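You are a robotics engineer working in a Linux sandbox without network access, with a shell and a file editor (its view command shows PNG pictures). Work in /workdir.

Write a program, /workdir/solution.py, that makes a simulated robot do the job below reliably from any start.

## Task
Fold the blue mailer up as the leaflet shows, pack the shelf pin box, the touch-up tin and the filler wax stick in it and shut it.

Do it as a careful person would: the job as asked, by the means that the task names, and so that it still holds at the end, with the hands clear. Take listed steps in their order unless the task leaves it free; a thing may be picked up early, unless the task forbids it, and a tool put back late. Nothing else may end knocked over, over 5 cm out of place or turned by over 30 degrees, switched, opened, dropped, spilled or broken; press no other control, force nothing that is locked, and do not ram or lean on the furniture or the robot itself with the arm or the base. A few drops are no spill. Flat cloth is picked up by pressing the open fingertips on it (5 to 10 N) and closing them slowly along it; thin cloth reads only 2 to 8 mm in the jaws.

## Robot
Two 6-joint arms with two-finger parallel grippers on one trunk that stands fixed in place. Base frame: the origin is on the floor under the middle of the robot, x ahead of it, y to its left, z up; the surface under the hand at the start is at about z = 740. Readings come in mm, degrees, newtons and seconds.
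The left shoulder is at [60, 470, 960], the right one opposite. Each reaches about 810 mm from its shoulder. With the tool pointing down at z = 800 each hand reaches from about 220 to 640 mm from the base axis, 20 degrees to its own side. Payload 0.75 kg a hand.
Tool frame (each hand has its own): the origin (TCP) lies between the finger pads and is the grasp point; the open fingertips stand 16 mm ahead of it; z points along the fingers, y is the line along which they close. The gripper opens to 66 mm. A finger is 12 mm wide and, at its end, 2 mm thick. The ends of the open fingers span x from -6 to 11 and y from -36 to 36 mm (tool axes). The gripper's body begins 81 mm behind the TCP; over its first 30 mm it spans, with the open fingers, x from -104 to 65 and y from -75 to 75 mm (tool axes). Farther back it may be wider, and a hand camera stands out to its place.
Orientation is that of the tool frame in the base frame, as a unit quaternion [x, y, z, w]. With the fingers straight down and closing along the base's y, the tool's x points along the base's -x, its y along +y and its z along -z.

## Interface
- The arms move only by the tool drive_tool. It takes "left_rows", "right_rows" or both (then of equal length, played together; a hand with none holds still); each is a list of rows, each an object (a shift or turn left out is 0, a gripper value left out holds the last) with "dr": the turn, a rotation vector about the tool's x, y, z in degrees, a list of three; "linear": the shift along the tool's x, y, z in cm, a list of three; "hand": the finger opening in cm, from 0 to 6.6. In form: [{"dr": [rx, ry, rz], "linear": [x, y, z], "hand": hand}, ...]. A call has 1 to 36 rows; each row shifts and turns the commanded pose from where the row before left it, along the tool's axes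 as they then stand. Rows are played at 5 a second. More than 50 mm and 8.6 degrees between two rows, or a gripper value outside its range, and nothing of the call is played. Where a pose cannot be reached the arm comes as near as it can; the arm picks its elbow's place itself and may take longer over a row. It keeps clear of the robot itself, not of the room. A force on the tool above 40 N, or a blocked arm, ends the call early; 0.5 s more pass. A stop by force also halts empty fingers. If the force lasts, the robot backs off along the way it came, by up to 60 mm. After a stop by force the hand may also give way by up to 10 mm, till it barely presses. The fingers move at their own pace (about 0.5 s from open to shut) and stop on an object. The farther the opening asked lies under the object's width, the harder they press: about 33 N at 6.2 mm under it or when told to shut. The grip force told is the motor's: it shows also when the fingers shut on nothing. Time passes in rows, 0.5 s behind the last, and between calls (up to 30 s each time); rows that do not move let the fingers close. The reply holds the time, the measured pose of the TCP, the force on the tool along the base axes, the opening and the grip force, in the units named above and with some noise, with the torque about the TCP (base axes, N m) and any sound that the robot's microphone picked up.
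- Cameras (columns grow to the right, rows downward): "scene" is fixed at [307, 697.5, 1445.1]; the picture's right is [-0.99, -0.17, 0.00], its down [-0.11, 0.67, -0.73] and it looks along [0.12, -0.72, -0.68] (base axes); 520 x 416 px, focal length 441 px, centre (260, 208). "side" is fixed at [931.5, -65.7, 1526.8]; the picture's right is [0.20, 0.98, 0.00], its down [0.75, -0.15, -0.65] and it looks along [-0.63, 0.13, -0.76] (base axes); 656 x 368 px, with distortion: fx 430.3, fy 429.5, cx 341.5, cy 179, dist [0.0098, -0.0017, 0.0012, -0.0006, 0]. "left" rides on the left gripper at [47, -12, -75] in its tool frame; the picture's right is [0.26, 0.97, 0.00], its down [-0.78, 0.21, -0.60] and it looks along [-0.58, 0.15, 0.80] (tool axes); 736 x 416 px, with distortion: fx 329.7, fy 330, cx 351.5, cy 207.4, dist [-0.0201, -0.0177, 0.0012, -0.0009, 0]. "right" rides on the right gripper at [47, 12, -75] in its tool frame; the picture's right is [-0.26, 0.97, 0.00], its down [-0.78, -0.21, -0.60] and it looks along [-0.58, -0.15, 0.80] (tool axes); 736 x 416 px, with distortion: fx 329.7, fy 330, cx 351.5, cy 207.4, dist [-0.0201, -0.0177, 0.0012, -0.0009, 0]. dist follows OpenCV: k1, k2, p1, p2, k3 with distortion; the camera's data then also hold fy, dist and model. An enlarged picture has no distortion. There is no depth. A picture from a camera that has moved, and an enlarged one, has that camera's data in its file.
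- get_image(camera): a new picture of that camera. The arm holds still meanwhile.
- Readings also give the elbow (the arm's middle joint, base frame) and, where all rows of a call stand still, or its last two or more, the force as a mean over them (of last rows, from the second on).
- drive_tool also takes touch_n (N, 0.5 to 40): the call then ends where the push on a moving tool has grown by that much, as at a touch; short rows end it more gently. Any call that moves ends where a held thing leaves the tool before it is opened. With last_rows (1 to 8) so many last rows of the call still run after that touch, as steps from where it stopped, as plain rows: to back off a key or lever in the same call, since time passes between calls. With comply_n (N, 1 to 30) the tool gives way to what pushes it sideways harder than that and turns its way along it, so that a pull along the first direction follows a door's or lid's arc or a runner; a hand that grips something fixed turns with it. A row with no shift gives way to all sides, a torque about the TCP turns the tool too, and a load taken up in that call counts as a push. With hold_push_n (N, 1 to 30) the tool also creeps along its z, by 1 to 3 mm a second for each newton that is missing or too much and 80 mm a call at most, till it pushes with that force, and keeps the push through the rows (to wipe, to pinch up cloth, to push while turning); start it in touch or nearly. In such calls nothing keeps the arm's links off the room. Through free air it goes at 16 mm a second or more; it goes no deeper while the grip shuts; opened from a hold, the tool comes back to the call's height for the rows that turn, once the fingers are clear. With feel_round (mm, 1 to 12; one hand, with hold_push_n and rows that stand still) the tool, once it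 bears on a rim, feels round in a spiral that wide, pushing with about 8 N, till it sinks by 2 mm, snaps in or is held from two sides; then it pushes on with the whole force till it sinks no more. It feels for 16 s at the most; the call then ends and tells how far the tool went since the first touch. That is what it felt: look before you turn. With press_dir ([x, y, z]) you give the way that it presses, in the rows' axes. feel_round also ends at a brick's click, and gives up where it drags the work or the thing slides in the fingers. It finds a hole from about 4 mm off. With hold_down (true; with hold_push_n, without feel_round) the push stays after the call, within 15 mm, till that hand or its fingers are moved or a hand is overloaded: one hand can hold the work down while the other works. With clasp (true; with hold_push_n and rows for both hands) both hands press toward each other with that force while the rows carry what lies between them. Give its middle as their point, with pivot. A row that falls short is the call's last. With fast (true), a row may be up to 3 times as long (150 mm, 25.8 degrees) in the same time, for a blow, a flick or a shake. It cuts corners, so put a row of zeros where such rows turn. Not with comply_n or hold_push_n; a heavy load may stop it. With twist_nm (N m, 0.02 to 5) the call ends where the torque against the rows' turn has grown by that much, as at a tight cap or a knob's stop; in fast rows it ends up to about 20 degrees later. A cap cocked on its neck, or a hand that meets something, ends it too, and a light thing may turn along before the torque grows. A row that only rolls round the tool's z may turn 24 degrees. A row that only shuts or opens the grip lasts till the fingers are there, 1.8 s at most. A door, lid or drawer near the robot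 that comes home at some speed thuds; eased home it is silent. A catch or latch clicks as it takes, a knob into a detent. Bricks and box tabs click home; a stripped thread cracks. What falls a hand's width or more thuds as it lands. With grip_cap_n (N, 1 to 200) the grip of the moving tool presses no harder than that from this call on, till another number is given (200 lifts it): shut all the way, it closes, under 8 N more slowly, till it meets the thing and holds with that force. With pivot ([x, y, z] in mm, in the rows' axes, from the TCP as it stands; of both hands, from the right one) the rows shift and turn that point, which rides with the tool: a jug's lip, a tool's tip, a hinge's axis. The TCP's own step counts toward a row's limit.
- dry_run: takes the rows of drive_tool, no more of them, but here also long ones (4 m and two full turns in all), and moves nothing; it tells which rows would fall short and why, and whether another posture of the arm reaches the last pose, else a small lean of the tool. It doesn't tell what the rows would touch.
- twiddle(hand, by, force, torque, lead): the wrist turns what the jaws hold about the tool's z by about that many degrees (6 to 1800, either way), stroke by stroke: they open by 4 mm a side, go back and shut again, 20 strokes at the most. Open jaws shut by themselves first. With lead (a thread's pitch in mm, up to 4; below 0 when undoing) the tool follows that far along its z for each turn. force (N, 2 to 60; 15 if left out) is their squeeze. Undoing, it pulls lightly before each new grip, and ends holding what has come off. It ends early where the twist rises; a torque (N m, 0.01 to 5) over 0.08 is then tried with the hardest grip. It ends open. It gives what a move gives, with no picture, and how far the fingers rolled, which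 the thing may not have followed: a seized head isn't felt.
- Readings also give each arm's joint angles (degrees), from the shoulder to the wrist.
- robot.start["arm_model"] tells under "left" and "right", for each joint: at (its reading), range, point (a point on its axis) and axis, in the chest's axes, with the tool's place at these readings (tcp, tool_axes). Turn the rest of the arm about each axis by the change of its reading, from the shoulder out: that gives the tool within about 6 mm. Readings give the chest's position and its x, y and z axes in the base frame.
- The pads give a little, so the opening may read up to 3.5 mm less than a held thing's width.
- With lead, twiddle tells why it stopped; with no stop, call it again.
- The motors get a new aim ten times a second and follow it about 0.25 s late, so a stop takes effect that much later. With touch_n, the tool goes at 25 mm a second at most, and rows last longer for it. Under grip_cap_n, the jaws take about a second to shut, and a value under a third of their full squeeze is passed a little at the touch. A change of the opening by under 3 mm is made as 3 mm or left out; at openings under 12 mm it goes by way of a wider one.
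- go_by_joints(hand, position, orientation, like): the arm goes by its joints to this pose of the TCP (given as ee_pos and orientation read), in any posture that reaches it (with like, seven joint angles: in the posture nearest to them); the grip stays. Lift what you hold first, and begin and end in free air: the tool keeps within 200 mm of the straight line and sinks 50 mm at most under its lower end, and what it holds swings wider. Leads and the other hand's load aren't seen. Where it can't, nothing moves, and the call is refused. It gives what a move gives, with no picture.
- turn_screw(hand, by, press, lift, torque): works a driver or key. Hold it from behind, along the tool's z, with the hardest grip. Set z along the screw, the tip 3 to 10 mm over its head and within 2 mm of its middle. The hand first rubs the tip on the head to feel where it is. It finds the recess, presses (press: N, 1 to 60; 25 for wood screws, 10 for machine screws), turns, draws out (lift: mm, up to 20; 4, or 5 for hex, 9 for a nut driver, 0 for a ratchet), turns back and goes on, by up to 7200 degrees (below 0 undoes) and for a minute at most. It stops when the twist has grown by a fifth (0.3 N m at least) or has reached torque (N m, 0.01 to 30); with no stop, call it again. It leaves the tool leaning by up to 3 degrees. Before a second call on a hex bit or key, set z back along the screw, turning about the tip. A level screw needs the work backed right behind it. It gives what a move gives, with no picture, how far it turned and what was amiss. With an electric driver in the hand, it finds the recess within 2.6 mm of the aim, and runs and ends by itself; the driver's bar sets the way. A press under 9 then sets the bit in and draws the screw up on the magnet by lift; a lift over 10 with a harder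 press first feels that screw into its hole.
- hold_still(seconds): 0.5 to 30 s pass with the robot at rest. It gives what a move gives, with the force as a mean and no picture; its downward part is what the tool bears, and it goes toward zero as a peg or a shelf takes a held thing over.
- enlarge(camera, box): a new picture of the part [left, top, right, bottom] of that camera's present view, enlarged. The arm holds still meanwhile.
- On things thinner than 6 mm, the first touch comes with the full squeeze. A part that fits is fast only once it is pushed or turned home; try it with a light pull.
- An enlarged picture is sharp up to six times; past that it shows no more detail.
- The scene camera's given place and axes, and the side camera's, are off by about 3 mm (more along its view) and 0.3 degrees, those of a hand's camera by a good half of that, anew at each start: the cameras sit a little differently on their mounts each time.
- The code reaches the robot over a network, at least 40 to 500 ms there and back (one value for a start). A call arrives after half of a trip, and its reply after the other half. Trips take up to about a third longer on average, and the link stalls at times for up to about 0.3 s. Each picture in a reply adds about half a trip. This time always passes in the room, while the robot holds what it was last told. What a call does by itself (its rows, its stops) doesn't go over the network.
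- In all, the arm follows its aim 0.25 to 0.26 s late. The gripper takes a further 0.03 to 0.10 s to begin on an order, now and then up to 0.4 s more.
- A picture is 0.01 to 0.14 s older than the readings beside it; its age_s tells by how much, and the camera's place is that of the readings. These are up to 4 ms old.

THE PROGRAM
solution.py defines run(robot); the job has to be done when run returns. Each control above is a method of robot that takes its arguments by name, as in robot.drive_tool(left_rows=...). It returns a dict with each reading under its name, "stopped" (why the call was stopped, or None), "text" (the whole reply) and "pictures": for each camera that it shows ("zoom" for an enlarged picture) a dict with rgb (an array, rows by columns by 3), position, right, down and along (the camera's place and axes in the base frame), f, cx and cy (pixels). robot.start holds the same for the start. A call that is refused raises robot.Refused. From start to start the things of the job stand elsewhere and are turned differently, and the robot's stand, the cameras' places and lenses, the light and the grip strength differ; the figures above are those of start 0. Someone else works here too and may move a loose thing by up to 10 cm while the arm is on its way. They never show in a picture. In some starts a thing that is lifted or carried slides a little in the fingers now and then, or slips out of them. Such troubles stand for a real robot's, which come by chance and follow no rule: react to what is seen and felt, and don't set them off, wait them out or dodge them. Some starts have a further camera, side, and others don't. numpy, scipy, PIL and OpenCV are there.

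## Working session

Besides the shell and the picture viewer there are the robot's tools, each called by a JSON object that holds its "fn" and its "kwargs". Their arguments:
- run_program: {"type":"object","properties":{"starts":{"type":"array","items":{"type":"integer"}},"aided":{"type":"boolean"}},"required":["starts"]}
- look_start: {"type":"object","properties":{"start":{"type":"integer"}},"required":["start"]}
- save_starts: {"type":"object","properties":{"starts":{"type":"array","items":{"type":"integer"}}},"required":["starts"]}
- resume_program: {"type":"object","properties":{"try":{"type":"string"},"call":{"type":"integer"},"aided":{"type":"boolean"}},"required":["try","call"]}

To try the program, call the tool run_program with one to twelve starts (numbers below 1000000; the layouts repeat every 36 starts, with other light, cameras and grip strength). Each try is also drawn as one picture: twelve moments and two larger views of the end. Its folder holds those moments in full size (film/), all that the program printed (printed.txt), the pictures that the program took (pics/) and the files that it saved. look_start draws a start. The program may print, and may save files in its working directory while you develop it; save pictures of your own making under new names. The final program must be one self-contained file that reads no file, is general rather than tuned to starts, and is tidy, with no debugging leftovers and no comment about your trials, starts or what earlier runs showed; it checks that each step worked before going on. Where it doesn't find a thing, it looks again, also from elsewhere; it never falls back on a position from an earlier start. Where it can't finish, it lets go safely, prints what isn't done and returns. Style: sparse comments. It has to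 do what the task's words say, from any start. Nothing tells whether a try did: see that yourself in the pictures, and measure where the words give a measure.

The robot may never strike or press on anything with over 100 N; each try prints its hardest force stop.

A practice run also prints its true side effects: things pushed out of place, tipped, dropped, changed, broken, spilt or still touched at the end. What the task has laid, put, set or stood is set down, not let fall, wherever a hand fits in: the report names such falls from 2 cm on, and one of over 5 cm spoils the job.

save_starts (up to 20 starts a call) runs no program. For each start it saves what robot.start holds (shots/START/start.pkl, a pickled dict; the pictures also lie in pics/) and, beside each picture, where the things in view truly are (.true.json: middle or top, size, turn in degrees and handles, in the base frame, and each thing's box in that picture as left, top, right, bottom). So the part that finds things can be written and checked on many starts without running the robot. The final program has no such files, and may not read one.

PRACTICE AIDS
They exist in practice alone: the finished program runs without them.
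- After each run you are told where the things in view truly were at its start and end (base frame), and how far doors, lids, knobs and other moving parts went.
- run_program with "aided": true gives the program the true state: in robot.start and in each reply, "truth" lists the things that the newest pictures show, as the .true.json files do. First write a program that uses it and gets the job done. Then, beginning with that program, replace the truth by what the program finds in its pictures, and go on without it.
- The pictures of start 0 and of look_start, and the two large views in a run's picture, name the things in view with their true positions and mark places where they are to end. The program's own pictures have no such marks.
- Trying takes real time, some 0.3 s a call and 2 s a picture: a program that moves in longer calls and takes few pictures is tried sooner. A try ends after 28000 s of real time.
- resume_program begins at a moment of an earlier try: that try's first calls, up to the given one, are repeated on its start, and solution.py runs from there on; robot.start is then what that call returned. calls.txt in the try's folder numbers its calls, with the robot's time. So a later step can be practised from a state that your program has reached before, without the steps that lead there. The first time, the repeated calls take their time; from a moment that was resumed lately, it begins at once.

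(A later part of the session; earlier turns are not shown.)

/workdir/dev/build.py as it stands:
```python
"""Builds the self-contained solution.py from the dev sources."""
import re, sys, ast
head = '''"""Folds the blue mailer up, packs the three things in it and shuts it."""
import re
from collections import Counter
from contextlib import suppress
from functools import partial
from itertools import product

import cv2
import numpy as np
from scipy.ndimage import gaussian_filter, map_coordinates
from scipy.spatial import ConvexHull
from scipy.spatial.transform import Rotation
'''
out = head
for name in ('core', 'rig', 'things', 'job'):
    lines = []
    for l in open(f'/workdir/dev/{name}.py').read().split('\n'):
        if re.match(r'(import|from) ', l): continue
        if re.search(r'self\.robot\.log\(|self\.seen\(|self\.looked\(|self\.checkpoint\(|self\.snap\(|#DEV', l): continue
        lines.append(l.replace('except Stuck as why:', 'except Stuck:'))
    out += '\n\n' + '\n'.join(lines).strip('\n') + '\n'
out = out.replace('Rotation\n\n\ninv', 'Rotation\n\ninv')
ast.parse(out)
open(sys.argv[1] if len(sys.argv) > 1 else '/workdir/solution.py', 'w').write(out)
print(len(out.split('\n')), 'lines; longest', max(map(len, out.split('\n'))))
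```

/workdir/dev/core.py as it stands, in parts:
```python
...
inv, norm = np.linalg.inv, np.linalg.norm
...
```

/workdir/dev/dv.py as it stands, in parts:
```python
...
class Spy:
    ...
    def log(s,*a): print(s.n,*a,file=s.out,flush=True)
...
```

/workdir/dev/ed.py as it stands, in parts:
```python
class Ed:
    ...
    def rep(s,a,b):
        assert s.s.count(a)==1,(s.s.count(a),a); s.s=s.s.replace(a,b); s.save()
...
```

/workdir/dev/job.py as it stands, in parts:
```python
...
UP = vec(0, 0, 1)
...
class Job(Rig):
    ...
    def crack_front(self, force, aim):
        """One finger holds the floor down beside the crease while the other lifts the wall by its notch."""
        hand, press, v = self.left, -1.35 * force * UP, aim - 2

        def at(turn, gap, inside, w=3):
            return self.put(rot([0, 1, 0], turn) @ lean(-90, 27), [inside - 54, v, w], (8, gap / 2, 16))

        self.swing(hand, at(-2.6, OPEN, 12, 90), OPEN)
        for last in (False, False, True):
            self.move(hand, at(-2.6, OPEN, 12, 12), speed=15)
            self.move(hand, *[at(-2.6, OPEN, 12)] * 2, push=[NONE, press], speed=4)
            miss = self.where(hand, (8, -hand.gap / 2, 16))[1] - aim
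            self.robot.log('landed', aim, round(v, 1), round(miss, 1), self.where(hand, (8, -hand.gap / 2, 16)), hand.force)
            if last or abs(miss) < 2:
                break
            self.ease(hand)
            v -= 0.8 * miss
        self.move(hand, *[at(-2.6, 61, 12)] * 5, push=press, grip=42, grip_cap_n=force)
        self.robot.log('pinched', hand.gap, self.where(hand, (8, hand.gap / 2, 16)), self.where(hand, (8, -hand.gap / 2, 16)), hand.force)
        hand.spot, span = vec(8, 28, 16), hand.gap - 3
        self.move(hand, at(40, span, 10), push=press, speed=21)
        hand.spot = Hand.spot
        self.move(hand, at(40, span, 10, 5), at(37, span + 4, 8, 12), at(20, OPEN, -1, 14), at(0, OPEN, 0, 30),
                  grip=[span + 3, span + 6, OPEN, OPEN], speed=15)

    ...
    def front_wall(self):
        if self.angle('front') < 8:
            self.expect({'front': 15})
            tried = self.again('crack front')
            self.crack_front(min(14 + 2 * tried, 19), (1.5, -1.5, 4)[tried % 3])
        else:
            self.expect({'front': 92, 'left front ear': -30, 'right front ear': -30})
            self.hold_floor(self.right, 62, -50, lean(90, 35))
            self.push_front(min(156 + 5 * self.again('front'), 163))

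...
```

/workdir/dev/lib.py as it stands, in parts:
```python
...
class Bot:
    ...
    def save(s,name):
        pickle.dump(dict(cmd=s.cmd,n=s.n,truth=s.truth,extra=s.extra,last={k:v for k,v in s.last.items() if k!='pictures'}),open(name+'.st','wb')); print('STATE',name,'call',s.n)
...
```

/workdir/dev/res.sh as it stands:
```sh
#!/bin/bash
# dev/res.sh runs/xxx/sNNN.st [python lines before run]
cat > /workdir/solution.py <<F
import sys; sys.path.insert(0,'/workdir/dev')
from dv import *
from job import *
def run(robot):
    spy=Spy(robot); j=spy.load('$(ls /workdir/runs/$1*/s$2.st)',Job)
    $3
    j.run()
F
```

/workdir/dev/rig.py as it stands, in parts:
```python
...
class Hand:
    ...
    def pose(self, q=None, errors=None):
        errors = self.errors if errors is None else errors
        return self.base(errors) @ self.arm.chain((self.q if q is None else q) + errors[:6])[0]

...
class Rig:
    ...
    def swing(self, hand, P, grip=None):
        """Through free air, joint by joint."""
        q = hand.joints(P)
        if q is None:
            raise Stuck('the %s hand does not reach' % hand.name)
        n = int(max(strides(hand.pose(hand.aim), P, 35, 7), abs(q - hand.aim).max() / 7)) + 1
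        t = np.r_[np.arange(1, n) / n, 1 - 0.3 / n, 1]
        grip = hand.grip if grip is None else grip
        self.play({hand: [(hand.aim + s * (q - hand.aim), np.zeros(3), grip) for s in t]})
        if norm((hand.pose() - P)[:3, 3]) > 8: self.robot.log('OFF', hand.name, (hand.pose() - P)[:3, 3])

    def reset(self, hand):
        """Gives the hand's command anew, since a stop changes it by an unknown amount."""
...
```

```bash
cd /workdir/dev; python3 - <<'E'
from ed import Ed
e=Ed('rig.py')
e.rep("""        if norm((hand.pose() - P)[:3, 3]) > 8: self.robot.log('OFF', hand.name, (hand.pose() - P)[:3, 3])
""","""        if norm((hand.pose() - P)[:3, 3]) > 10:
            self.robot.log('OFF', hand.name, (hand.pose() - P)[:3, 3])
            self.reset(hand)
            self.robot.log('resynced', hand.name, (hand.pose() - P)[:3, 3])
""")
e=Ed('job.py')
e.rep("hand, press, v = self.left, -1.35 * force * UP, aim - 2","hand, press, v = self.left, -min(1.35 * force, 22) * UP, aim - 2")
e.rep("if last or abs(miss) < 2:","if last or abs(miss) < 1.6:")
e.rep("(1.5, -1.5, 4)[tried % 3]","(1.8, 3, 0.5)[tried % 3]")
E
cat ed.py; grep -n "resynced\|1.35 \* force\|(1.8, 3, 0.5)\|abs(miss) < 1.6" rig.py job.py; cd ..; bash dev/res.sh 094_start76 169 "Job.plan=lambda s,f=Job.plan: f(s)[:3]"; cat solution.py
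```

```text
class Ed:
    def __init__(s,p): s.p='/workdir/dev/'+p; s.s=open(s.p).read()
    def rep(s,a,b):
        assert s.s.count(a)==1,(s.s.count(a),a); s.s=s.s.replace(a,b); s.save()
    def between(s,a,b,new):
        assert s.s.count(a)==1,(s.s.count(a),a)
        i=s.s.index(a); k=s.s.index(b,i); s.s=s.s[:i]+new+s.s[k:]; s.save()
    def save(s): open(s.p,'w').write(s.s)
rig.py:213:            self.robot.log('resynced', hand.name, (hand.pose() - P)[:3, 3])
job.py:166:        hand, press, v = self.left, -min(1.35 * force, 22) * UP, aim - 2
job.py:177:            if last or abs(miss) < 1.6:
job.py:942:            self.crack_front(min(14 + 2 * tried, 19), (1.8, 3, 0.5)[tried % 3])
import sys; sys.path.insert(0,'/workdir/dev')
from dv import *
from job import *
def run(robot):
    spy=Spy(robot); j=spy.load('/workdir/runs/094_start76/s169.st',Job)
    Job.plan=lambda s,f=Job.plan: f(s)[:3]
    j.run()
```

{"fn": "resume_program", "kwargs": {"try": "094_start76", "call": 169, "aided": true}}

```text
start 76: the program ran to its end; ended at 417 s after 35 calls; force stops 0; side effects: none; picture: runs/096_start76/film.png
truly, at the start (base frame, mm): blue mailer middle [379.0, 103.0, 741.0], turned -68.0 degrees; shelf pin box middle [404.0, 366.0, 749.0], turned -74.0 degrees; blue mailer inside top [383.0, 105.0, 743.0], turned -68.0 degrees; touch-up tin middle [622.0, 330.0, 749.0], turned -76.0 degrees; filler wax stick middle [465.0, -165.0, 748.0], turned -4.0 degrees; blue mailer right front ear middle [344.0, -33.0, 741.0], turned to -0.0 degrees (shut 90.0, open 0.0); blue mailer front wall middle [301.0, 72.0, 741.0], turned to 0.0 degrees (shut 90.0, open 0.0); blue mailer right outer wall middle [425.0, -12.0, 741.0], turned to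 -0.0 degrees (shut 90.0, open 0.0); blue mailer right wall top middle [438.0, -43.0, 741.0], turned to 0.0 degrees (shut 90.0, open 0.0); blue mailer left front ear middle [259.0, 178.0, 741.0], turned to -0.0 degrees (shut 90.0, open 0.0); blue mailer right inner wall middle [450.0, -74.0, 741.0], turned to 0.0 degrees (shut 90.0, open 0.0); blue mailer left inner wall middle [308.0, 280.0, 741.0], turned to 0.0 degrees (shut 90.0, open 0.0); blue mailer left back ear middle [414.0, 240.0, 741.0], turned to 0.0 degrees (shut 90.0, open 0.0); blue mailer left lid wing middle [496.0, 262.0, 741.0], turned to 0.0 degrees (shut 90.0, open 0.0); blue mailer left wall top middle [320.0, 249.0, 741.0], turned to 0.0 degrees (shut 90.0, open 0.0); blue mailer right back ear middle [498.0, 29.0, 741.0], turned to 0.0 degrees (shut 90.0, open 0.0)
truly, at the end (base frame, mm): blue mailer middle [362.0, 0.0, 741.0], turned -89.0 degrees; shelf pin box middle [429.0, 417.0, 749.0], turned -75.0 degrees; blue mailer inside top [366.0, 0.0, 743.0], turned -89.0 degrees; touch-up tin middle [622.0, 330.0, 749.0], turned -76.0 degrees; filler wax stick middle [431.0, -422.0, 748.0], turned -3.0 degrees; blue mailer right front ear middle [299.0, -112.0, 771.0], turned to -29.2 degrees (shut 90.0, open 0.0); blue mailer left front ear middle [296.0, 110.0, 771.0], turned to -29.2 degrees (shut 90.0, open 0.0); blue mailer right inner wall middle [364.0, -191.0, 742.0], turned to 0.2 degrees (shut 90.0, open 0.0); blue mailer left inner wall middle [360.0, 191.0, 742.0], turned to -0.0 degrees (shut 90.0, open 0.0); blue mailer right wall top middle [364.0, -158.0, 742.0], turned to 0.4 degrees (shut 90.0, open 0.0); blue mailer left wall top middle [360.0, 158.0, 742.0], turned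 to 0.2 degrees (shut 90.0, open 0.0); blue mailer right outer wall middle [364.0, -124.0, 742.0], turned to 0.0 degrees (shut 90.0, open 0.0); blue mailer left outer wall middle [361.0, 124.0, 742.0], turned to 0.0 degrees (shut 90.0, open 0.0)
truly, parts that move: blue mailer right front ear turns from 90 (shut) to 0 (open) degrees: -0 at the start, -55 to -0 on the way, -29.2 at the end; blue mailer front wall turns from 90 (shut) to 0 (open) degrees: 0 at the start, 0 to 153.9 on the way, 91.8 at the end; blue mailer right outer wall turns from 90 (shut) to 0 (open) degrees: -0 at the start, -0 to 0.1 on the way, 0 at the end; blue mailer right wall top turns from 90 (shut) to 0 (open) degrees: 0 at the start, 0 to 0.4 on the way, 0.4 at the end; blue mailer left front ear turns from 90 (shut) to 0 (open) degrees: -0 at the start, -55 to -0 on the way, -29.2 at the end; blue mailer right inner wall turns from 90 (shut) to 0 (open) degrees: 0 at the start, 0 to 0.2 on the way, 0.2 at the end; blue mailer left inner wall turns from 90 (shut) to 0 (open) degrees: 0 at the start, 0 to 0 on the way, -0 at the end; blue mailer left back ear turns from 90 (shut) to 0 (open) degrees: 0 at the start, 0 to 0.3 on the way, 0.3 at the end
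```

```bash
cd /workdir; cat runs/096_start76/log.txt | cut -c1-250; python3 dev/build.py; python3 dev/unused.py; python3 dev/fake.py | tail -5; echo rc $?; wc -l solution.py; grep -n "robot.log\|resynced" solution.py; grep -n -A12 "def swing" solution.py; awk 'length>120' solution.py | wc -l
```

```text
169 == folding up the front wall
170 OFF left [  1.3 -12.2  32.4]
171 resynced left [-1.2 -1.5  1.5]
185 LOOK v1 [361.    0.3   1. ] 0.92  err [ 0.   2.3 -0. ] 
192 crease 151 156 [-8.2  4.3 11.7] T 362,-1,1 front=147 lfe=-29 rfe=-29
194 crease 155 158.5 [-8.4  5.6 10.6] T 362,-1,1 front=152 lfe=-48 rfe=-48
195 crease 157 158.5 [-7.4  3.2  8.3] T 362,-1,1 front=153 lfe=-53 rfe=-53
196 crease 157 158.5 [-7.1  3.1  8.4] T 362,-1,1 front=154 lfe=-55 rfe=-55
204 LOOK v2 [362.4   2.1   0.7] 0.91 front=92 lfe=-29 rfe=-30 err [ 0.4  2.1 -0.3] 
1950 lines; longest 120
undefined set()
undefined self attrs set()
CLOSE roll_side:392 follow:366 (6, 'right', 'rail/cam')
CLOSE side_wall:1016 seat_tabs:402 (6, 'right', 'rail/cam')
CLOSE side_wall:1016 seat_tabs:411 (10, 'right', 'rail/cam')
CLOSE side_wall:1016 seat_tabs:422 (10, 'left', 'rail/cam')
CLOSE side_wall:1017 ease:122 (10, 'left', 'cam/rail')
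rc 0
1949 solution.py
519:    def swing(self, hand, P, grip=None):
520-        """Through free air, joint by joint."""
521-        q = hand.joints(P)
522-        if q is None:
523-            raise Stuck('the %s hand does not reach' % hand.name)
524-        n = int(max(strides(hand.pose(hand.aim), P, 35, 7), abs(q - hand.aim).max() / 7)) + 1
525-        t = np.r_[np.arange(1, n) / n, 1 - 0.3 / n, 1]
526-        grip = hand.grip if grip is None else grip
527-        self.play({hand: [(hand.aim + s * (q - hand.aim), np.zeros(3), grip) for s in t]})
528-        if norm((hand.pose() - P)[:3, 3]) > 10:
529-            self.reset(hand)
530-
531-    def reset(self, hand):
0NoneType: None
```

```bash
cd /workdir; cp solution.py dev/built_097.py
```

```text
(no output)
```

{"fn": "run_program", "kwargs": {"starts": [153,112,80,86,87,88]}}

```text
start 153: the program ran to its end; ended at 1551 s after 675 calls; force stops 0; side effects: none; picture: runs/097_start153/film.png
truly, at the start (base frame, mm): blue mailer middle [339.0, 70.0, 741.0], turned -78.0 degrees; shelf pin box middle [377.0, 418.0, 749.0], turned -87.0 degrees; blue mailer inside top [343.0, 71.0, 743.0], turned -78.0 degrees; touch-up tin middle [466.0, 309.0, 749.0], turned -69.0 degrees; filler wax stick middle [566.0, -223.0, 748.0], turned -56.0 degrees; blue mailer right outer wall middle [365.0, -51.0, 741.0], turned to -0.0 degrees (shut 90.0, open 0.0); blue mailer right wall top middle [372.0, -84.0, 741.0], turned to 0.0 degrees (shut 90.0, open 0.0); blue mailer right front ear middle [282.0, -58.0, 741.0], turned to -0.0 degrees (shut 90.0, open 0.0); blue mailer right inner wall middle [379.0, -116.0, 741.0], turned to 0.0 degrees (shut 90.0, open 0.0); blue mailer right back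 ear middle [444.0, -23.0, 741.0], turned to 0.0 degrees (shut 90.0, open 0.0); blue mailer left back ear middle [396.0, 199.0, 741.0], turned to 0.0 degrees (shut 90.0, open 0.0); blue mailer front wall middle [257.0, 53.0, 741.0], turned to 0.0 degrees (shut 90.0, open 0.0); blue mailer left inner wall middle [299.0, 257.0, 741.0], turned to 0.0 degrees (shut 90.0, open 0.0); blue mailer left lid wing middle [481.0, 208.0, 741.0], turned to 0.0 degrees (shut 90.0, open 0.0); blue mailer left wall top middle [306.0, 225.0, 741.0], turned to 0.0 degrees (shut 90.0, open 0.0); blue mailer back wall middle [422.0, 88.0, 741.0], turned to -0.0 degrees (shut 90.0, open 0.0)
truly, at the end (base frame, mm): blue mailer middle [353.0, 2.0, 741.0], turned -89.0 degrees; shelf pin box middle [356.0, 39.0, 752.0], turned 179.0 degrees; blue mailer inside top [357.0, 2.0, 743.0], turned -89.0 degrees; touch-up tin middle [354.0, -49.0, 752.0], turned -134.0 degrees; filler wax stick middle [356.0, -3.0, 751.0], turned 1.0 degrees; blue mailer left wall top middle [352.0, 92.0, 803.0], turned to 88.3 degrees (shut 90.0, open 0.0); blue mailer right wall top middle [354.0, -88.0, 802.0], turned to 91.0 degrees (shut 90.0, open 0.0); blue mailer left front ear middle [321.0, 91.0, 771.0], turned to 89.5 degrees (shut 90.0, open 0.0); blue mailer right front ear middle [324.0, -89.0, 771.0], turned to 89.7 degrees (shut 90.0, open 0.0); blue mailer left outer wall middle [351.0, 95.0, 772.0], turned to 89.5 degrees (shut 90.0, open 0.0); blue mailer right outer wall middle [354.0, -92.0, 772.0], turned to 89.6 degrees (shut 90.0, open 0.0); blue mailer left lid wing middle [353.0, 83.0, 778.0], turned to 91.5 degrees (shut 90.0, open 0.0); blue mailer right lid wing middle [355.0,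 -79.0, 778.0], turned to 93.7 degrees (shut 90.0, open 0.0); blue mailer left inner wall middle [352.0, 88.0, 773.0], turned to 91.0 degrees (shut 90.0, open 0.0); blue mailer right inner wall middle [354.0, -85.0, 772.0], turned to 88.3 degrees (shut 90.0, open 0.0); blue mailer left back ear middle [381.0, 92.0, 770.0], turned to 89.5 degrees (shut 90.0, open 0.0)
truly, parts that move: blue mailer right outer wall turns from 90 (shut) to 0 (open) degrees: -0 at the start, -0 to 90.5 on the way, 89.6 at the end; blue mailer right wall top turns from 90 (shut) to 0 (open) degrees: 0 at the start, -0.2 to 99 on the way, 91 at the end; blue mailer right front ear turns from 90 (shut) to 0 (open) degrees: -0 at the start, -53.3 to 165.1 on the way, 89.7 at the end; blue mailer right inner wall turns from 90 (shut) to 0 (open) degrees: 0 at the start, 0 to 109.7 on the way, 88.3 at the end; blue mailer right back ear turns from 90 (shut) to 0 (open) degrees: 0 at the start, -60.2 to 147.2 on the way, 89.5 at the end; blue mailer left back ear turns from 90 (shut) to 0 (open) degrees: 0 at the start, -73.8 to 149.4 on the way, 89.5 at the end; blue mailer front wall turns from 90 (shut) to 0 (open) degrees: 0 at the start, 0 to 153.4 on the way, 89.2 at the end; blue mailer left inner wall turns from 90 (shut) to 0 (open) degrees: 0 at the start, -0.4 to 110 on the way, 91 at the end
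Trouble: the fingers have landed on something

start 112: the program ran to its end; ended at 1570 s after 557 calls; force stops 0; side effects: none; picture: runs/097_start112/film.png
truly, at the start (base frame, mm): blue mailer middle [379.0, 103.0, 741.0], turned -68.0 degrees; shelf pin box middle [404.0, 366.0, 749.0], turned -74.0 degrees; blue mailer inside top [383.0, 105.0, 743.0], turned -68.0 degrees; touch-up tin middle [622.0, 330.0, 749.0], turned -76.0 degrees; filler wax stick middle [465.0, -165.0, 748.0], turned -4.0 degrees; blue mailer right front ear middle [344.0, -33.0, 741.0], turned to -0.0 degrees (shut 90.0, open 0.0); blue mailer front wall middle [301.0, 72.0, 741.0], turned to 0.0 degrees (shut 90.0, open 0.0); blue mailer left inner wall middle [308.0, 280.0, 741.0], turned to 0.0 degrees (shut 90.0, open 0.0); blue mailer right outer wall middle [425.0, -12.0, 741.0], turned to -0.0 degrees (shut 90.0, open 0.0); blue mailer right wall top middle [438.0, -43.0, 741.0], turned to 0.0 degrees (shut 90.0, open 0.0); blue mailer left back ear middle [414.0, 240.0, 741.0], turned to 0.0 degrees (shut 90.0, open 0.0); blue mailer left wall top middle [320.0, 249.0, 741.0], turned to 0.0 degrees (shut 90.0, open 0.0); blue mailer right inner wall middle [450.0, -74.0, 741.0], turned to 0.0 degrees (shut 90.0, open 0.0); blue mailer left lid wing middle [496.0, 262.0, 741.0], turned to 0.0 degrees (shut 90.0, open 0.0); blue mailer left outer wall middle [333.0, 218.0, 741.0], turned to -0.0 degrees (shut 90.0, open 0.0); blue mailer left front ear middle [259.0, 178.0, 741.0], turned to -0.0 degrees (shut 90.0, open 0.0)
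truly, at the end (base frame, mm): blue mailer middle [358.0, 6.0, 741.0], turned -89.0 degrees; shelf pin box middle [362.0, 45.0, 752.0], turned -179.0 degrees; blue mailer inside top [362.0, 6.0, 743.0], turned -89.0 degrees; touch-up tin middle [360.0, -31.0, 752.0], turned -151.0 degrees; filler wax stick middle [360.0, 11.0, 753.0], turned 1.0 degrees; blue mailer left wall top middle [356.0, 96.0, 803.0], turned to 89.5 degrees (shut 90.0, open 0.0); blue mailer right wall top middle [360.0, -84.0, 802.0], turned to 93.8 degrees (shut 90.0, open 0.0); blue mailer left front ear middle [325.0, 96.0, 771.0], turned to 89.5 degrees (shut 90.0, open 0.0); blue mailer left outer wall middle [356.0, 100.0, 772.0], turned to 89.5 degrees (shut 90.0, open 0.0); blue mailer left lid wing middle [357.0, 89.0, 778.0], turned to 89.0 degrees (shut 90.0, open 0.0); blue mailer left inner wall middle [356.0, 93.0, 773.0], turned to 89.9 degrees (shut 90.0, open 0.0); blue mailer right front ear middle [330.0, -85.0, 771.0], turned to 89.5 degrees (shut 90.0, open 0.0); blue mailer right outer wall middle [360.0, -87.0, 772.0], turned to 89.6 degrees (shut 90.0, open 0.0); blue mailer left back ear middle [386.0, 97.0, 770.0], turned to 89.5 degrees (shut 90.0, open 0.0); blue mailer right lid wing middle [361.0, -75.0, 778.0], turned to 91.4 degrees (shut 90.0, open 0.0); blue mailer right inner wall middle [360.0, -80.0, 772.0], turned to 85.5 degrees (shut 90.0, open 0.0)
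truly, parts that move: blue mailer right front ear turns from 90 (shut) to 0 (open) degrees: -0 at the start, -61.1 to 170.3 on the way, 89.5 at the end; blue mailer front wall turns from 90 (shut) to 0 (open) degrees: 0 at the start, 0 to 155.7 on the way, 89.2 at the end; blue mailer left inner wall turns from 90 (shut) to 0 (open) degrees: 0 at the start, 0 to 110.1 on the way, 89.9 at the end; blue mailer right outer wall turns from 90 (shut) to 0 (open) degrees: -0 at the start, -0 to 90.5 on the way, 89.6 at the end; blue mailer right wall top turns from 90 (shut) to 0 (open) degrees: 0 at the start, 0 to 98.6 on the way, 93.8 at the end; blue mailer left back ear turns from 90 (shut) to 0 (open) degrees: 0 at the start, -65.9 to 143.2 on the way, 89.5 at the end; blue mailer left wall top turns from 90 (shut) to 0 (open) degrees: 0 at the start, 0 to 97.6 on the way, 89.5 at the end; blue mailer right inner wall turns from 90 (shut) to 0 (open) degrees: 0 at the start, 0 to 107.7 on the way, 85.5 at the end

start 80: the program ran to its end; ended at 1451 s after 549 calls; force stops 0; side effects: none; picture: runs/097_start80/film.png
truly, at the start (base frame, mm): blue mailer middle [370.0, 100.0, 741.0], turned -116.0 degrees; shelf pin box middle [270.0, 325.0, 749.0], turned -105.0 degrees; blue mailer inside top [373.0, 98.0, 743.0], turned -116.0 degrees; touch-up tin middle [527.0, 359.0, 749.0], turned -64.0 degrees; filler wax stick middle [539.0, -261.0, 748.0], turned 15.0 degrees; blue mailer left inner wall middle [453.0, 272.0, 741.0], turned to 0.0 degrees (shut 90.0, open 0.0); blue mailer left wall top middle [439.0, 242.0, 741.0], turned to 0.0 degrees (shut 90.0, open 0.0); blue mailer left outer wall middle [424.0, 211.0, 741.0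], turned to -0.0 degrees (shut 90.0, open 0.0); blue mailer left front ear middle [344.0, 238.0, 741.0], turned to -0.0 degrees (shut 90.0, open 0.0); blue mailer left back ear middle [494.0, 166.0, 741.0], turned to 0.0 degrees (shut 90.0, open 0.0); blue mailer right wall top middle [301.0, -42.0, 741.0], turned to 0.0 degrees (shut 90.0, open 0.0); blue mailer right inner wall middle [286.0, -72.0, 741.0], turned to 0.0 degrees (shut 90.0, open 0.0); blue mailer right outer wall middle [316.0, -12.0, 741.0], turned to -0.0 degrees (shut 90.0, open 0.0); blue mailer right front ear middle [245.0, 34.0, 741.0], turned to -0.0 degrees (shut 90.0, open 0.0); blue mailer right back ear middle [395.0, -39.0, 741.0], turned to 0.0 degrees (shut 90.0, open 0.0); blue mailer left lid wing middle [566.0, 120.0, 741.0], turned to 0.0 degrees (shut 90.0, open 0.0)
truly, at the end (base frame, mm): blue mailer middle [353.0, 4.0, 741.0], turned -90.0 degrees; shelf pin box middle [354.0, 40.0, 752.0], turned 179.0 degrees; blue mailer inside top [357.0, 4.0, 743.0], turned -90.0 degrees; touch-up tin middle [352.0, -44.0, 752.0], turned -139.0 degrees; filler wax stick middle [358.0, -1.0, 751.0], turned 180.0 degrees; blue mailer right wall top middle [353.0, -86.0, 803.0], turned to 90.0 degrees (shut 90.0, open 0.0); blue mailer left wall top middle [353.0, 94.0, 803.0], turned to 89.6 degrees (shut 90.0, open 0.0); blue mailer right front ear middle [322.0, -86.0, 771.0], turned to 89.8 degrees (shut 90.0, open 0.0); blue mailer left front ear middle [323.0, 94.0, 771.0], turned to 89.5 degrees (shut 90.0, open 0.0); blue mailer right outer wall middle [353.0, -90.0, 772.0], turned to 89.6 degrees (shut 90.0, open 0.0); blue mailer right lid wing middle [354.0, -79.0, 778.0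], turned to 89.0 degrees (shut 90.0, open 0.0); blue mailer left outer wall middle [353.0, 97.0, 772.0], turned to 89.5 degrees (shut 90.0, open 0.0); blue mailer left lid wing middle [354.0, 85.0, 778.0], turned to 93.2 degrees (shut 90.0, open 0.0); blue mailer right inner wall middle [353.0, -83.0, 773.0], turned to 89.3 degrees (shut 90.0, open 0.0); blue mailer left inner wall middle [353.0, 90.0, 773.0], turned to 89.7 degrees (shut 90.0, open 0.0); blue mailer right back ear middle [382.0, -86.0, 770.0], turned to 89.5 degrees (shut 90.0, open 0.0)
truly, parts that move: blue mailer left inner wall turns from 90 (shut) to 0 (open) degrees: 0 at the start, -0.2 to 110.2 on the way, 89.7 at the end; blue mailer left wall top turns from 90 (shut) to 0 (open) degrees: 0 at the start, 0 to 97.8 on the way, 89.6 at the end; blue mailer left outer wall turns from 90 (shut) to 0 (open) degrees: -0 at the start, -0 to 90.5 on the way, 89.5 at the end; blue mailer left front ear turns from 90 (shut) to 0 (open) degrees: -0 at the start, -59.5 to 153.3 on the way, 89.5 at the end; blue mailer left back ear turns from 90 (shut) to 0 (open) degrees: 0 at the start, -53.6 to 147 on the way, 89.5 at the end; blue mailer right wall top turns from 90 (shut) to 0 (open) degrees: 0 at the start, 0 to 98.8 on the way, 90 at the end; blue mailer right inner wall turns from 90 (shut) to 0 (open) degrees: 0 at the start, 0 to 108.9 on the way, 89.3 at the end; blue mailer right outer wall turns from 90 (shut) to 0 (open) degrees: -0 at the start, -0 to 90.5 on the way, 89.6 at the end

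start 86: the program ran to its end; ended at 1333 s after 521 calls; force stops 0; side effects: none; picture: runs/097_start86/film.png
truly, at the start (base frame, mm): blue mailer middle [305.0, 98.0, 741.0], turned -102.0 degrees; shelf pin box middle [379.0, 404.0, 749.0], turned -95.0 degrees; blue mailer inside top [308.0, 97.0, 743.0], turned -102.0 degrees; touch-up tin middle [543.0, 321.0, 749.0], turned -81.0 degrees; filler wax stick middle [500.0, -193.0, 748.0], turned -5.0 degrees; blue mailer right outer wall middle [279.0, -23.0, 741.0], turned to -0.0 degrees (shut 90.0, open 0.0); blue mailer right wall top middle [273.0, -56.0, 741.0], turned to 0.0 degrees (shut 90.0, open 0.0); blue mailer right back ear middle [363.0, -30.0, 741.0], turned to 0.0 degrees (shut 90.0, open 0.0); blue mailer right inner wall middle [266.0, -89.0, 741.0], turned to 0.0 degrees (shut 90.0, open 0.0); blue mailer right front ear middle [200.0, 4.0, 741.0], turned to -0.0 degrees (shut 90.0, open 0.0); blue mailer back wall middle [387.0, 81.0, 741.0], turned to -0.0 degrees (shut 90.0, open 0.0); blue mailer front wall middle [222.0, 115.0, 741.0], turned to 0.0 degrees (shut 90.0, open 0.0); blue mailer right lid wing middle [448.0, -38.0, 741.0], turned to 0.0 degrees (shut 90.0, open 0.0); blue mailer left inner wall middle [343.0, 285.0, 741.0], turned to 0.0 degrees (shut 90.0, open 0.0); blue mailer lid middle [469.0, 64.0, 741.0], turned to -0.0 degrees (shut 90.0, open 0.0); blue mailer left wall top middle [337.0, 253.0, 741.0], turned to 0.0 degrees (shut 90.0, open 0.0)
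truly, at the end (base frame, mm): blue mailer middle [359.0, 5.0, 741.0], turned -90.0 degrees; shelf pin box middle [360.0, 42.0, 752.0], turned -179.0 degrees; blue mailer inside top [363.0, 5.0, 743.0], turned -90.0 degrees; touch-up tin middle [358.0, -43.0, 752.0], turned -147.0 degrees; filler wax stick middle [362.0, 0.0, 751.0], turned 0.0 degrees; blue mailer left wall top middle [360.0, 95.0, 802.0], turned to 90.5 degrees (shut 90.0, open 0.0); blue mailer right wall top middle [358.0, -85.0, 802.0], turned to 90.9 degrees (shut 90.0, open 0.0); blue mailer left front ear middle [329.0, 95.0, 771.0], turned to 89.5 degrees (shut 90.0, open 0.0); blue mailer left outer wall middle [360.0, 98.0, 772.0], turned to 89.5 degrees (shut 90.0, open 0.0); blue mailer left lid wing middle [360.0, 85.0, 778.0], turned to 93.9 degrees (shut 90.0, open 0.0); blue mailer right front ear middle [328.0, -85.0, 771.0], turned to 89.8 degrees (shut 90.0, open 0.0); blue mailer left inner wall middle [359.0, 91.0, 772.0], turned to 88.9 degrees (shut 90.0, open 0.0); blue mailer right outer wall middle [358.0, -89.0, 772.0], turned to 89.6 degrees (shut 90.0, open 0.0); blue mailer right lid wing middle [359.0, -76.0, 778.0], turned to 92.3 degrees (shut 90.0, open 0.0); blue mailer right inner wall middle [358.0, -82.0, 772.0], turned to 88.5 degrees (shut 90.0, open 0.0); blue mailer left back ear middle [389.0, 95.0, 770.0], turned to 89.5 degrees (shut 90.0, open 0.0)
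truly, parts that move: blue mailer right outer wall turns from 90 (shut) to 0 (open) degrees: -0 at the start, -0 to 90.5 on the way, 89.6 at the end; blue mailer right wall top turns from 90 (shut) to 0 (open) degrees: 0 at the start, 0 to 98.9 on the way, 90.9 at the end; blue mailer right back ear turns from 90 (shut) to 0 (open) degrees: 0 at the start, -46.9 to 142.3 on the way, 89.5 at the end; blue mailer right inner wall turns from 90 (shut) to 0 (open) degrees: 0 at the start, 0 to 110 on the way, 88.5 at the end; blue mailer right front ear turns from 90 (shut) to 0 (open) degrees: -0 at the start, -63.2 to 164.9 on the way, 89.8 at the end; blue mailer back wall turns from 90 (shut) to 0 (open) degrees: -0 at the start, -0 to 158.5 on the way, 91.2 at the end; blue mailer front wall turns from 90 (shut) to 0 (open) degrees: 0 at the start, 0 to 156.3 on the way, 89.2 at the end; blue mailer right lid wing turns from 90 (shut) to 0 (open) degrees: 0 at the start, 0 to 154.7 on the way, 92.3 at the end
Trouble: the touch-up tin is not in the fingers

start 87: the program ran to its end; ended at 1778 s after 661 calls; force stops 1, the hardest at 40 N; side effects: none; picture: runs/097_start87/film.png
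truly, at the start (base frame, mm): blue mailer middle [298.0, 91.0, 741.0], turned -84.0 degrees; shelf pin box middle [374.0, 378.0, 749.0], turned -63.0 degrees; blue mailer inside top [302.0, 91.0, 743.0], turned -84.0 degrees; touch-up tin middle [580.0, 381.0, 749.0], turned -100.0 degrees; filler wax stick middle [478.0, -282.0, 748.0], turned -6.0 degrees; blue mailer right wall top middle [314.0, -66.0, 741.0], turned to 0.0 degrees (shut 90.0, open 0.0); blue mailer right outer wall middle [311.0, -33.0, 741.0], turned to -0.0 degrees (shut 90.0, open 0.0); blue mailer right back ear middle [392.0, -14.0, 741.0], turned to 0.0 degrees (shut 90.0, open 0.0); blue mailer right inner wall middle [317.0, -99.0, 741.0], turned to 0.0 degrees (shut 90.0, open 0.0); blue mailer right front ear middle [227.0, -31.0, 741.0], turned to -0.0 degrees (shut 90.0, open 0.0); blue mailer right lid wing middle [476.0, 3.0, 741.0], turned to 0.0 degrees (shut 90.0, open 0.0); blue mailer back wall middle [383.0, 99.0, 741.0], turned to -0.0 degrees (shut 90.0, open 0.0); blue mailer left inner wall middle [280.0, 281.0, 741.0], turned to 0.0 degrees (shut 90.0, open 0.0); blue mailer left back ear middle [370.0, 212.0, 741.0], turned to 0.0 degrees (shut 90.0, open 0.0); blue mailer left wall top middle [283.0, 248.0, 741.0], turned to 0.0 degrees (shut 90.0, open 0.0); blue mailer left lid wing middle [455.0, 211.0, 741.0], turned to 0.0 degrees (shut 90.0, open 0.0)
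truly, at the end (base frame, mm): blue mailer middle [354.0, 15.0, 741.0], turned -88.0 degrees; shelf pin box middle [356.0, 52.0, 752.0], turned -178.0 degrees; blue mailer inside top [358.0, 15.0, 743.0], turned -88.0 degrees; touch-up tin middle [355.0, -32.0, 752.0], turned -180.0 degrees; filler wax stick middle [358.0, 12.0, 751.0], turned 2.0 degrees; blue mailer left wall top middle [351.0, 105.0, 803.0], turned to 90.3 degrees (shut 90.0, open 0.0); blue mailer right wall top middle [357.0, -75.0, 802.0], turned to 92.9 degrees (shut 90.0, open 0.0); blue mailer left front ear middle [320.0, 104.0, 771.0], turned to 89.5 degrees (shut 90.0, open 0.0); blue mailer left outer wall middle [351.0, 108.0, 772.0], turned to 89.5 degrees (shut 90.0, open 0.0); blue mailer left lid wing middle [352.0, 96.0, 778.0], turned to 93.7 degrees (shut 90.0, open 0.0); blue mailer left inner wall middle [351.0, 101.0, 772.0], turned to 89.0 degrees (shut 90.0, open 0.0); blue mailer right front ear middle [326.0, -76.0, 771.0], turned to 89.6 degrees (shut 90.0, open 0.0); blue mailer right outer wall middle [357.0, -78.0, 772.0], turned to 89.6 degrees (shut 90.0, open 0.0); blue mailer left back ear middle [380.0, 106.0, 770.0], turned to 89.5 degrees (shut 90.0, open 0.0); blue mailer right lid wing middle [357.0, -65.0, 778.0], turned to 94.4 degrees (shut 90.0, open 0.0); blue mailer right inner wall middle [356.0, -71.0, 772.0], turned to 86.4 degrees (shut 90.0, open 0.0)
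truly, parts that move: blue mailer right wall top turns from 90 (shut) to 0 (open) degrees: 0 at the start, 0 to 99.1 on the way, 92.9 at the end; blue mailer right outer wall turns from 90 (shut) to 0 (open) degrees: -0 at the start, -0 to 90.4 on the way, 89.6 at the end; blue mailer right back ear turns from 90 (shut) to 0 (open) degrees: 0 at the start, -35.3 to 141.6 on the way, 89.5 at the end; blue mailer right inner wall turns from 90 (shut) to 0 (open) degrees: 0 at the start, -0.3 to 106.7 on the way, 86.4 at the end; blue mailer right front ear turns from 90 (shut) to 0 (open) degrees: -0 at the start, -61 to 161 on the way, 89.6 at the end; blue mailer right lid wing turns from 90 (shut) to 0 (open) degrees: 0 at the start, -0.1 to 158 on the way, 94.4 at the end; blue mailer back wall turns from 90 (shut) to 0 (open) degrees: -0 at the start, -0 to 159.1 on the way, 91.2 at the end; blue mailer left inner wall turns from 90 (shut) to 0 (open) degrees: 0 at the start, 0 to 109.1 on the way, 89 at the end
Trouble: stopped in row 1 (left hand): the force on the tool passed its limit at 40 N (the readings are from after the stop); the commanded pose is now the measured one
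Trouble: the touch-up tin is not in the fingers

start 88: the program ran to its end; ended at 1573 s after 610 calls; force stops 0; side effects: none; picture: runs/097_start88/film.png
truly, at the start (base frame, mm): blue mailer middle [398.0, 55.0, 741.0], turned -51.0 degrees; shelf pin box middle [318.0, 363.0, 749.0], turned -62.0 degrees; blue mailer inside top [401.0, 57.0, 743.0], turned -51.0 degrees; touch-up tin middle [419.0, 353.0, 749.0], turned -70.0 degrees; filler wax stick middle [556.0, -203.0, 748.0], turned -35.0 degrees; blue mailer front wall middle [333.0, 2.0, 741.0], turned to 0.0 degrees (shut 90.0, open 0.0); blue mailer right front ear middle [405.0, -86.0, 741.0], turned to -0.0 degrees (shut 90.0, open 0.0); blue mailer left front ear middle [262.0, 91.0, 741.0], turned to -0.0 degrees (shut 90.0, open 0.0); blue mailer left lid wing middle [463.0, 242.0, 741.0], turned to 0.0 degrees (shut 90.0, open 0.0); blue mailer left back ear middle [391.0, 195.0, 741.0], turned to 0.0 degrees (shut 90.0, open 0.0); blue mailer right outer wall middle [476.0, -41.0, 741.0], turned to -0.0 degrees (shut 90.0, open 0.0); blue mailer left outer wall middle [320.0, 151.0, 741.0], turned to -0.0 degrees (shut 90.0, open 0.0); blue mailer right wall top middle [498.0, -68.0, 741.0], turned to 0.0 degrees (shut 90.0, open 0.0); blue mailer left wall top middle [299.0, 177.0, 741.0], turned to 0.0 degrees (shut 90.0, open 0.0); blue mailer left inner wall middle [278.0, 203.0, 741.0], turned to 0.0 degrees (shut 90.0, open 0.0); blue mailer tuck flap middle [590.0, 210.0, 741.0], turned to -0.0 degrees (shut 90.0, open 0.0)
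truly, at the end (base frame, mm): blue mailer middle [354.0, 8.0, 741.0], turned -92.0 degrees; shelf pin box middle [355.0, 46.0, 752.0], turned 178.0 degrees; blue mailer inside top [358.0, 8.0, 743.0], turned -92.0 degrees; touch-up tin middle [351.0, -39.0, 752.0], turned -164.0 degrees; filler wax stick middle [353.0, 5.0, 751.0], turned -1.0 degrees; blue mailer left wall top middle [357.0, 98.0, 803.0], turned to 90.3 degrees (shut 90.0, open 0.0); blue mailer right wall top middle [352.0, -82.0, 802.0], turned to 92.8 degrees (shut 90.0, open 0.0); blue mailer left front ear middle [326.0, 99.0, 771.0], turned to 89.5 degrees (shut 90.0, open 0.0); blue mailer right front ear middle [321.0, -81.0, 771.0], turned to 90.0 degrees (shut 90.0, open 0.0); blue mailer right outer wall middle [352.0, -86.0, 772.0], turned to 89.6 degrees (shut 90.0, open 0.0); blue mailer left outer wall middle [357.0, 101.0, 772.0], turned to 89.5 degrees (shut 90.0, open 0.0); blue mailer right lid wing middle [353.0, -73.0, 778.0], turned to 93.4 degrees (shut 90.0, open 0.0); blue mailer left lid wing middle [358.0, 88.0, 778.0], turned to 95.3 degrees (shut 90.0, open 0.0); blue mailer right inner wall middle [352.0, -78.0, 772.0], turned to 86.5 degrees (shut 90.0, open 0.0); blue mailer left inner wall middle [357.0, 94.0, 772.0], turned to 89.0 degrees (shut 90.0, open 0.0); blue mailer right back ear middle [381.0, -83.0, 770.0], turned to 89.9 degrees (shut 90.0, open 0.0)
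truly, parts that move: blue mailer front wall turns from 90 (shut) to 0 (open) degrees: 0 at the start, 0 to 156.2 on the way, 89.3 at the end; blue mailer right front ear turns from 90 (shut) to 0 (open) degrees: -0 at the start, -62.8 to 169.9 on the way, 90 at the end; blue mailer left front ear turns from 90 (shut) to 0 (open) degrees: -0 at the start, -62.8 to 167.9 on the way, 89.5 at the end; blue mailer left lid wing turns from 90 (shut) to 0 (open) degrees: 0 at the start, 0 to 159.4 on the way, 95.3 at the end; blue mailer left back ear turns from 90 (shut) to 0 (open) degrees: 0 at the start, -70.7 to 159.9 on the way, 89.5 at the end; blue mailer right outer wall turns from 90 (shut) to 0 (open) degrees: -0 at the start, -0 to 90.6 on the way, 89.6 at the end; blue mailer left outer wall turns from 90 (shut) to 0 (open) degrees: -0 at the start, -0 to 90.4 on the way, 89.5 at the end; blue mailer right wall top turns from 90 (shut) to 0 (open) degrees: 0 at the start, -1.5 to 99.1 on the way, 92.8 at the end
```

```bash
cd /workdir; cmp solution.py dev/built_097.py && echo same; for s in 153 112 80 86 87 88; do echo "== $s"; cat runs/097_start$s/printed.txt; ls runs/097_start$s/film | tail -3; done
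```

```text
same
== 153
Trouble: the fingers have landed on something
09_1137s.png
10_1334s.png
11_1551s.png
== 112
09_1121s.png
10_1386s.png
11_1570s.png
== 80
09_1086s.png
10_1275s.png
11_1451s.png
== 86
Trouble: the touch-up tin is not in the fingers
09_969s.png
10_1141s.png
11_1333s.png
== 87
Trouble: stopped in row 1 (left hand): the force on the tool passed its limit at 40 N (the readings are from after the stop); the commanded pose is now the measured one
Trouble: the touch-up tin is not in the fingers
09_1245s.png
10_1549s.png
11_1778s.png
== 88
09_1167s.png
10_1368s.png
11_1573s.png
```

View /workdir/runs/097_start112/film.png

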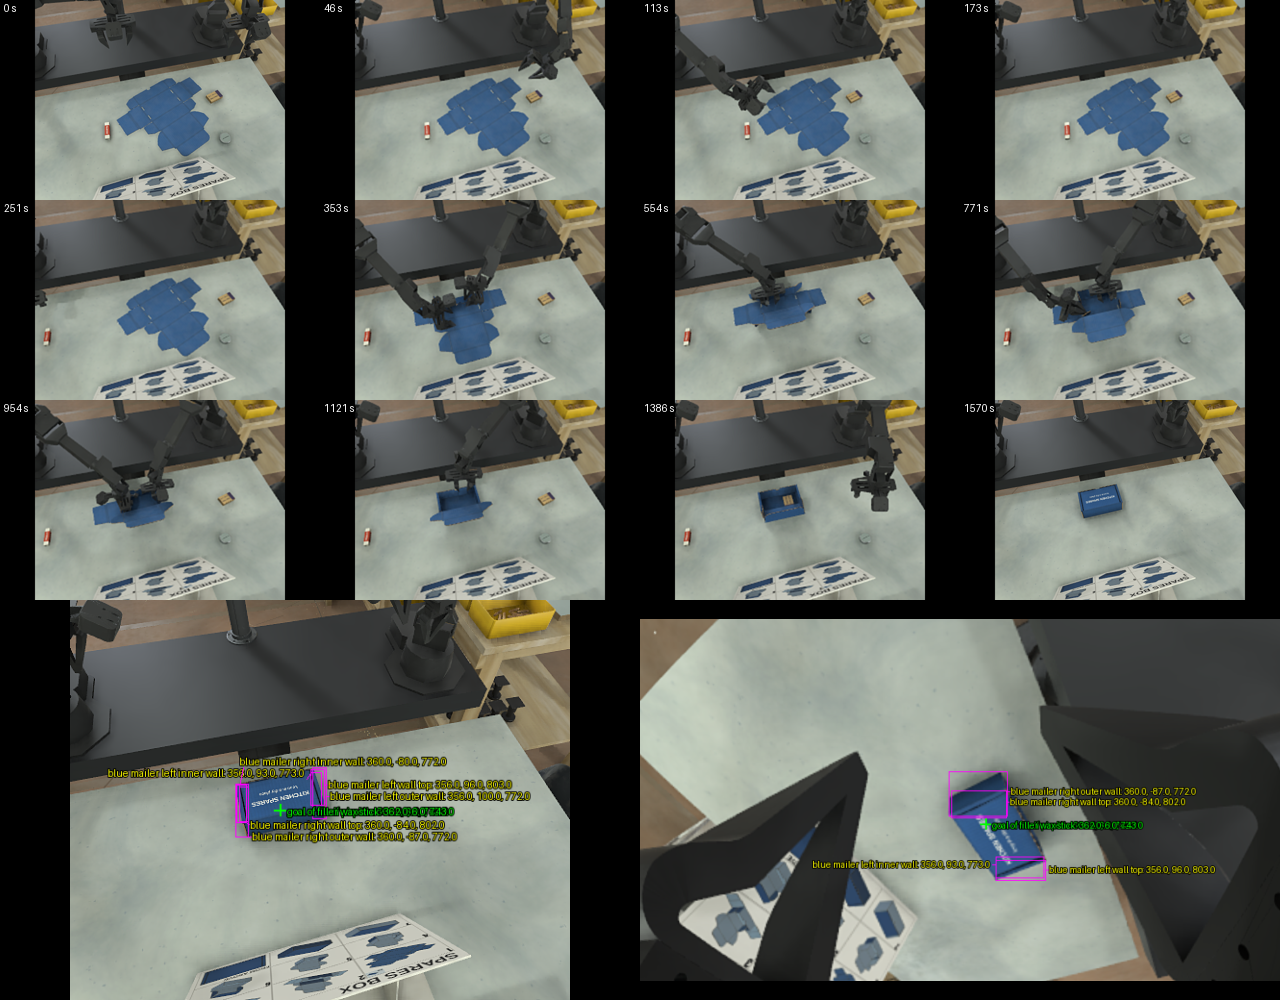

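```bash
cd /workdir; cat > dev/ends.py <<'E'
import sys,glob
from PIL import Image, ImageDraw
dirs=sorted(sum([glob.glob('/workdir/runs/%s_start*'%n) for n in sys.argv[1:]],[]))
ims=[]
for d in dirs:
    f=sorted(glob.glob(d+'/film/*.png'))[-1]; im=Image.open(f).convert('RGB'); w,h=im.size
    im=im.resize((420,int(420*h/w)),Image.LANCZOS); ImageDraw.Draw(im).text((4,4),d.split('/')[-1],fill=(255,255,0)); ims.append(im)
H=max(i.size[1] for i in ims); out=Image.new('RGB',(420*3,H*((len(ims)+2)//3)))
for k,i in enumerate(ims): out.paste(i,(420*(k%3),H*(k//3)))
out.save('/tmp/ends.png')
E
python3 dev/ends.py 097
```

```text
(no output)
```

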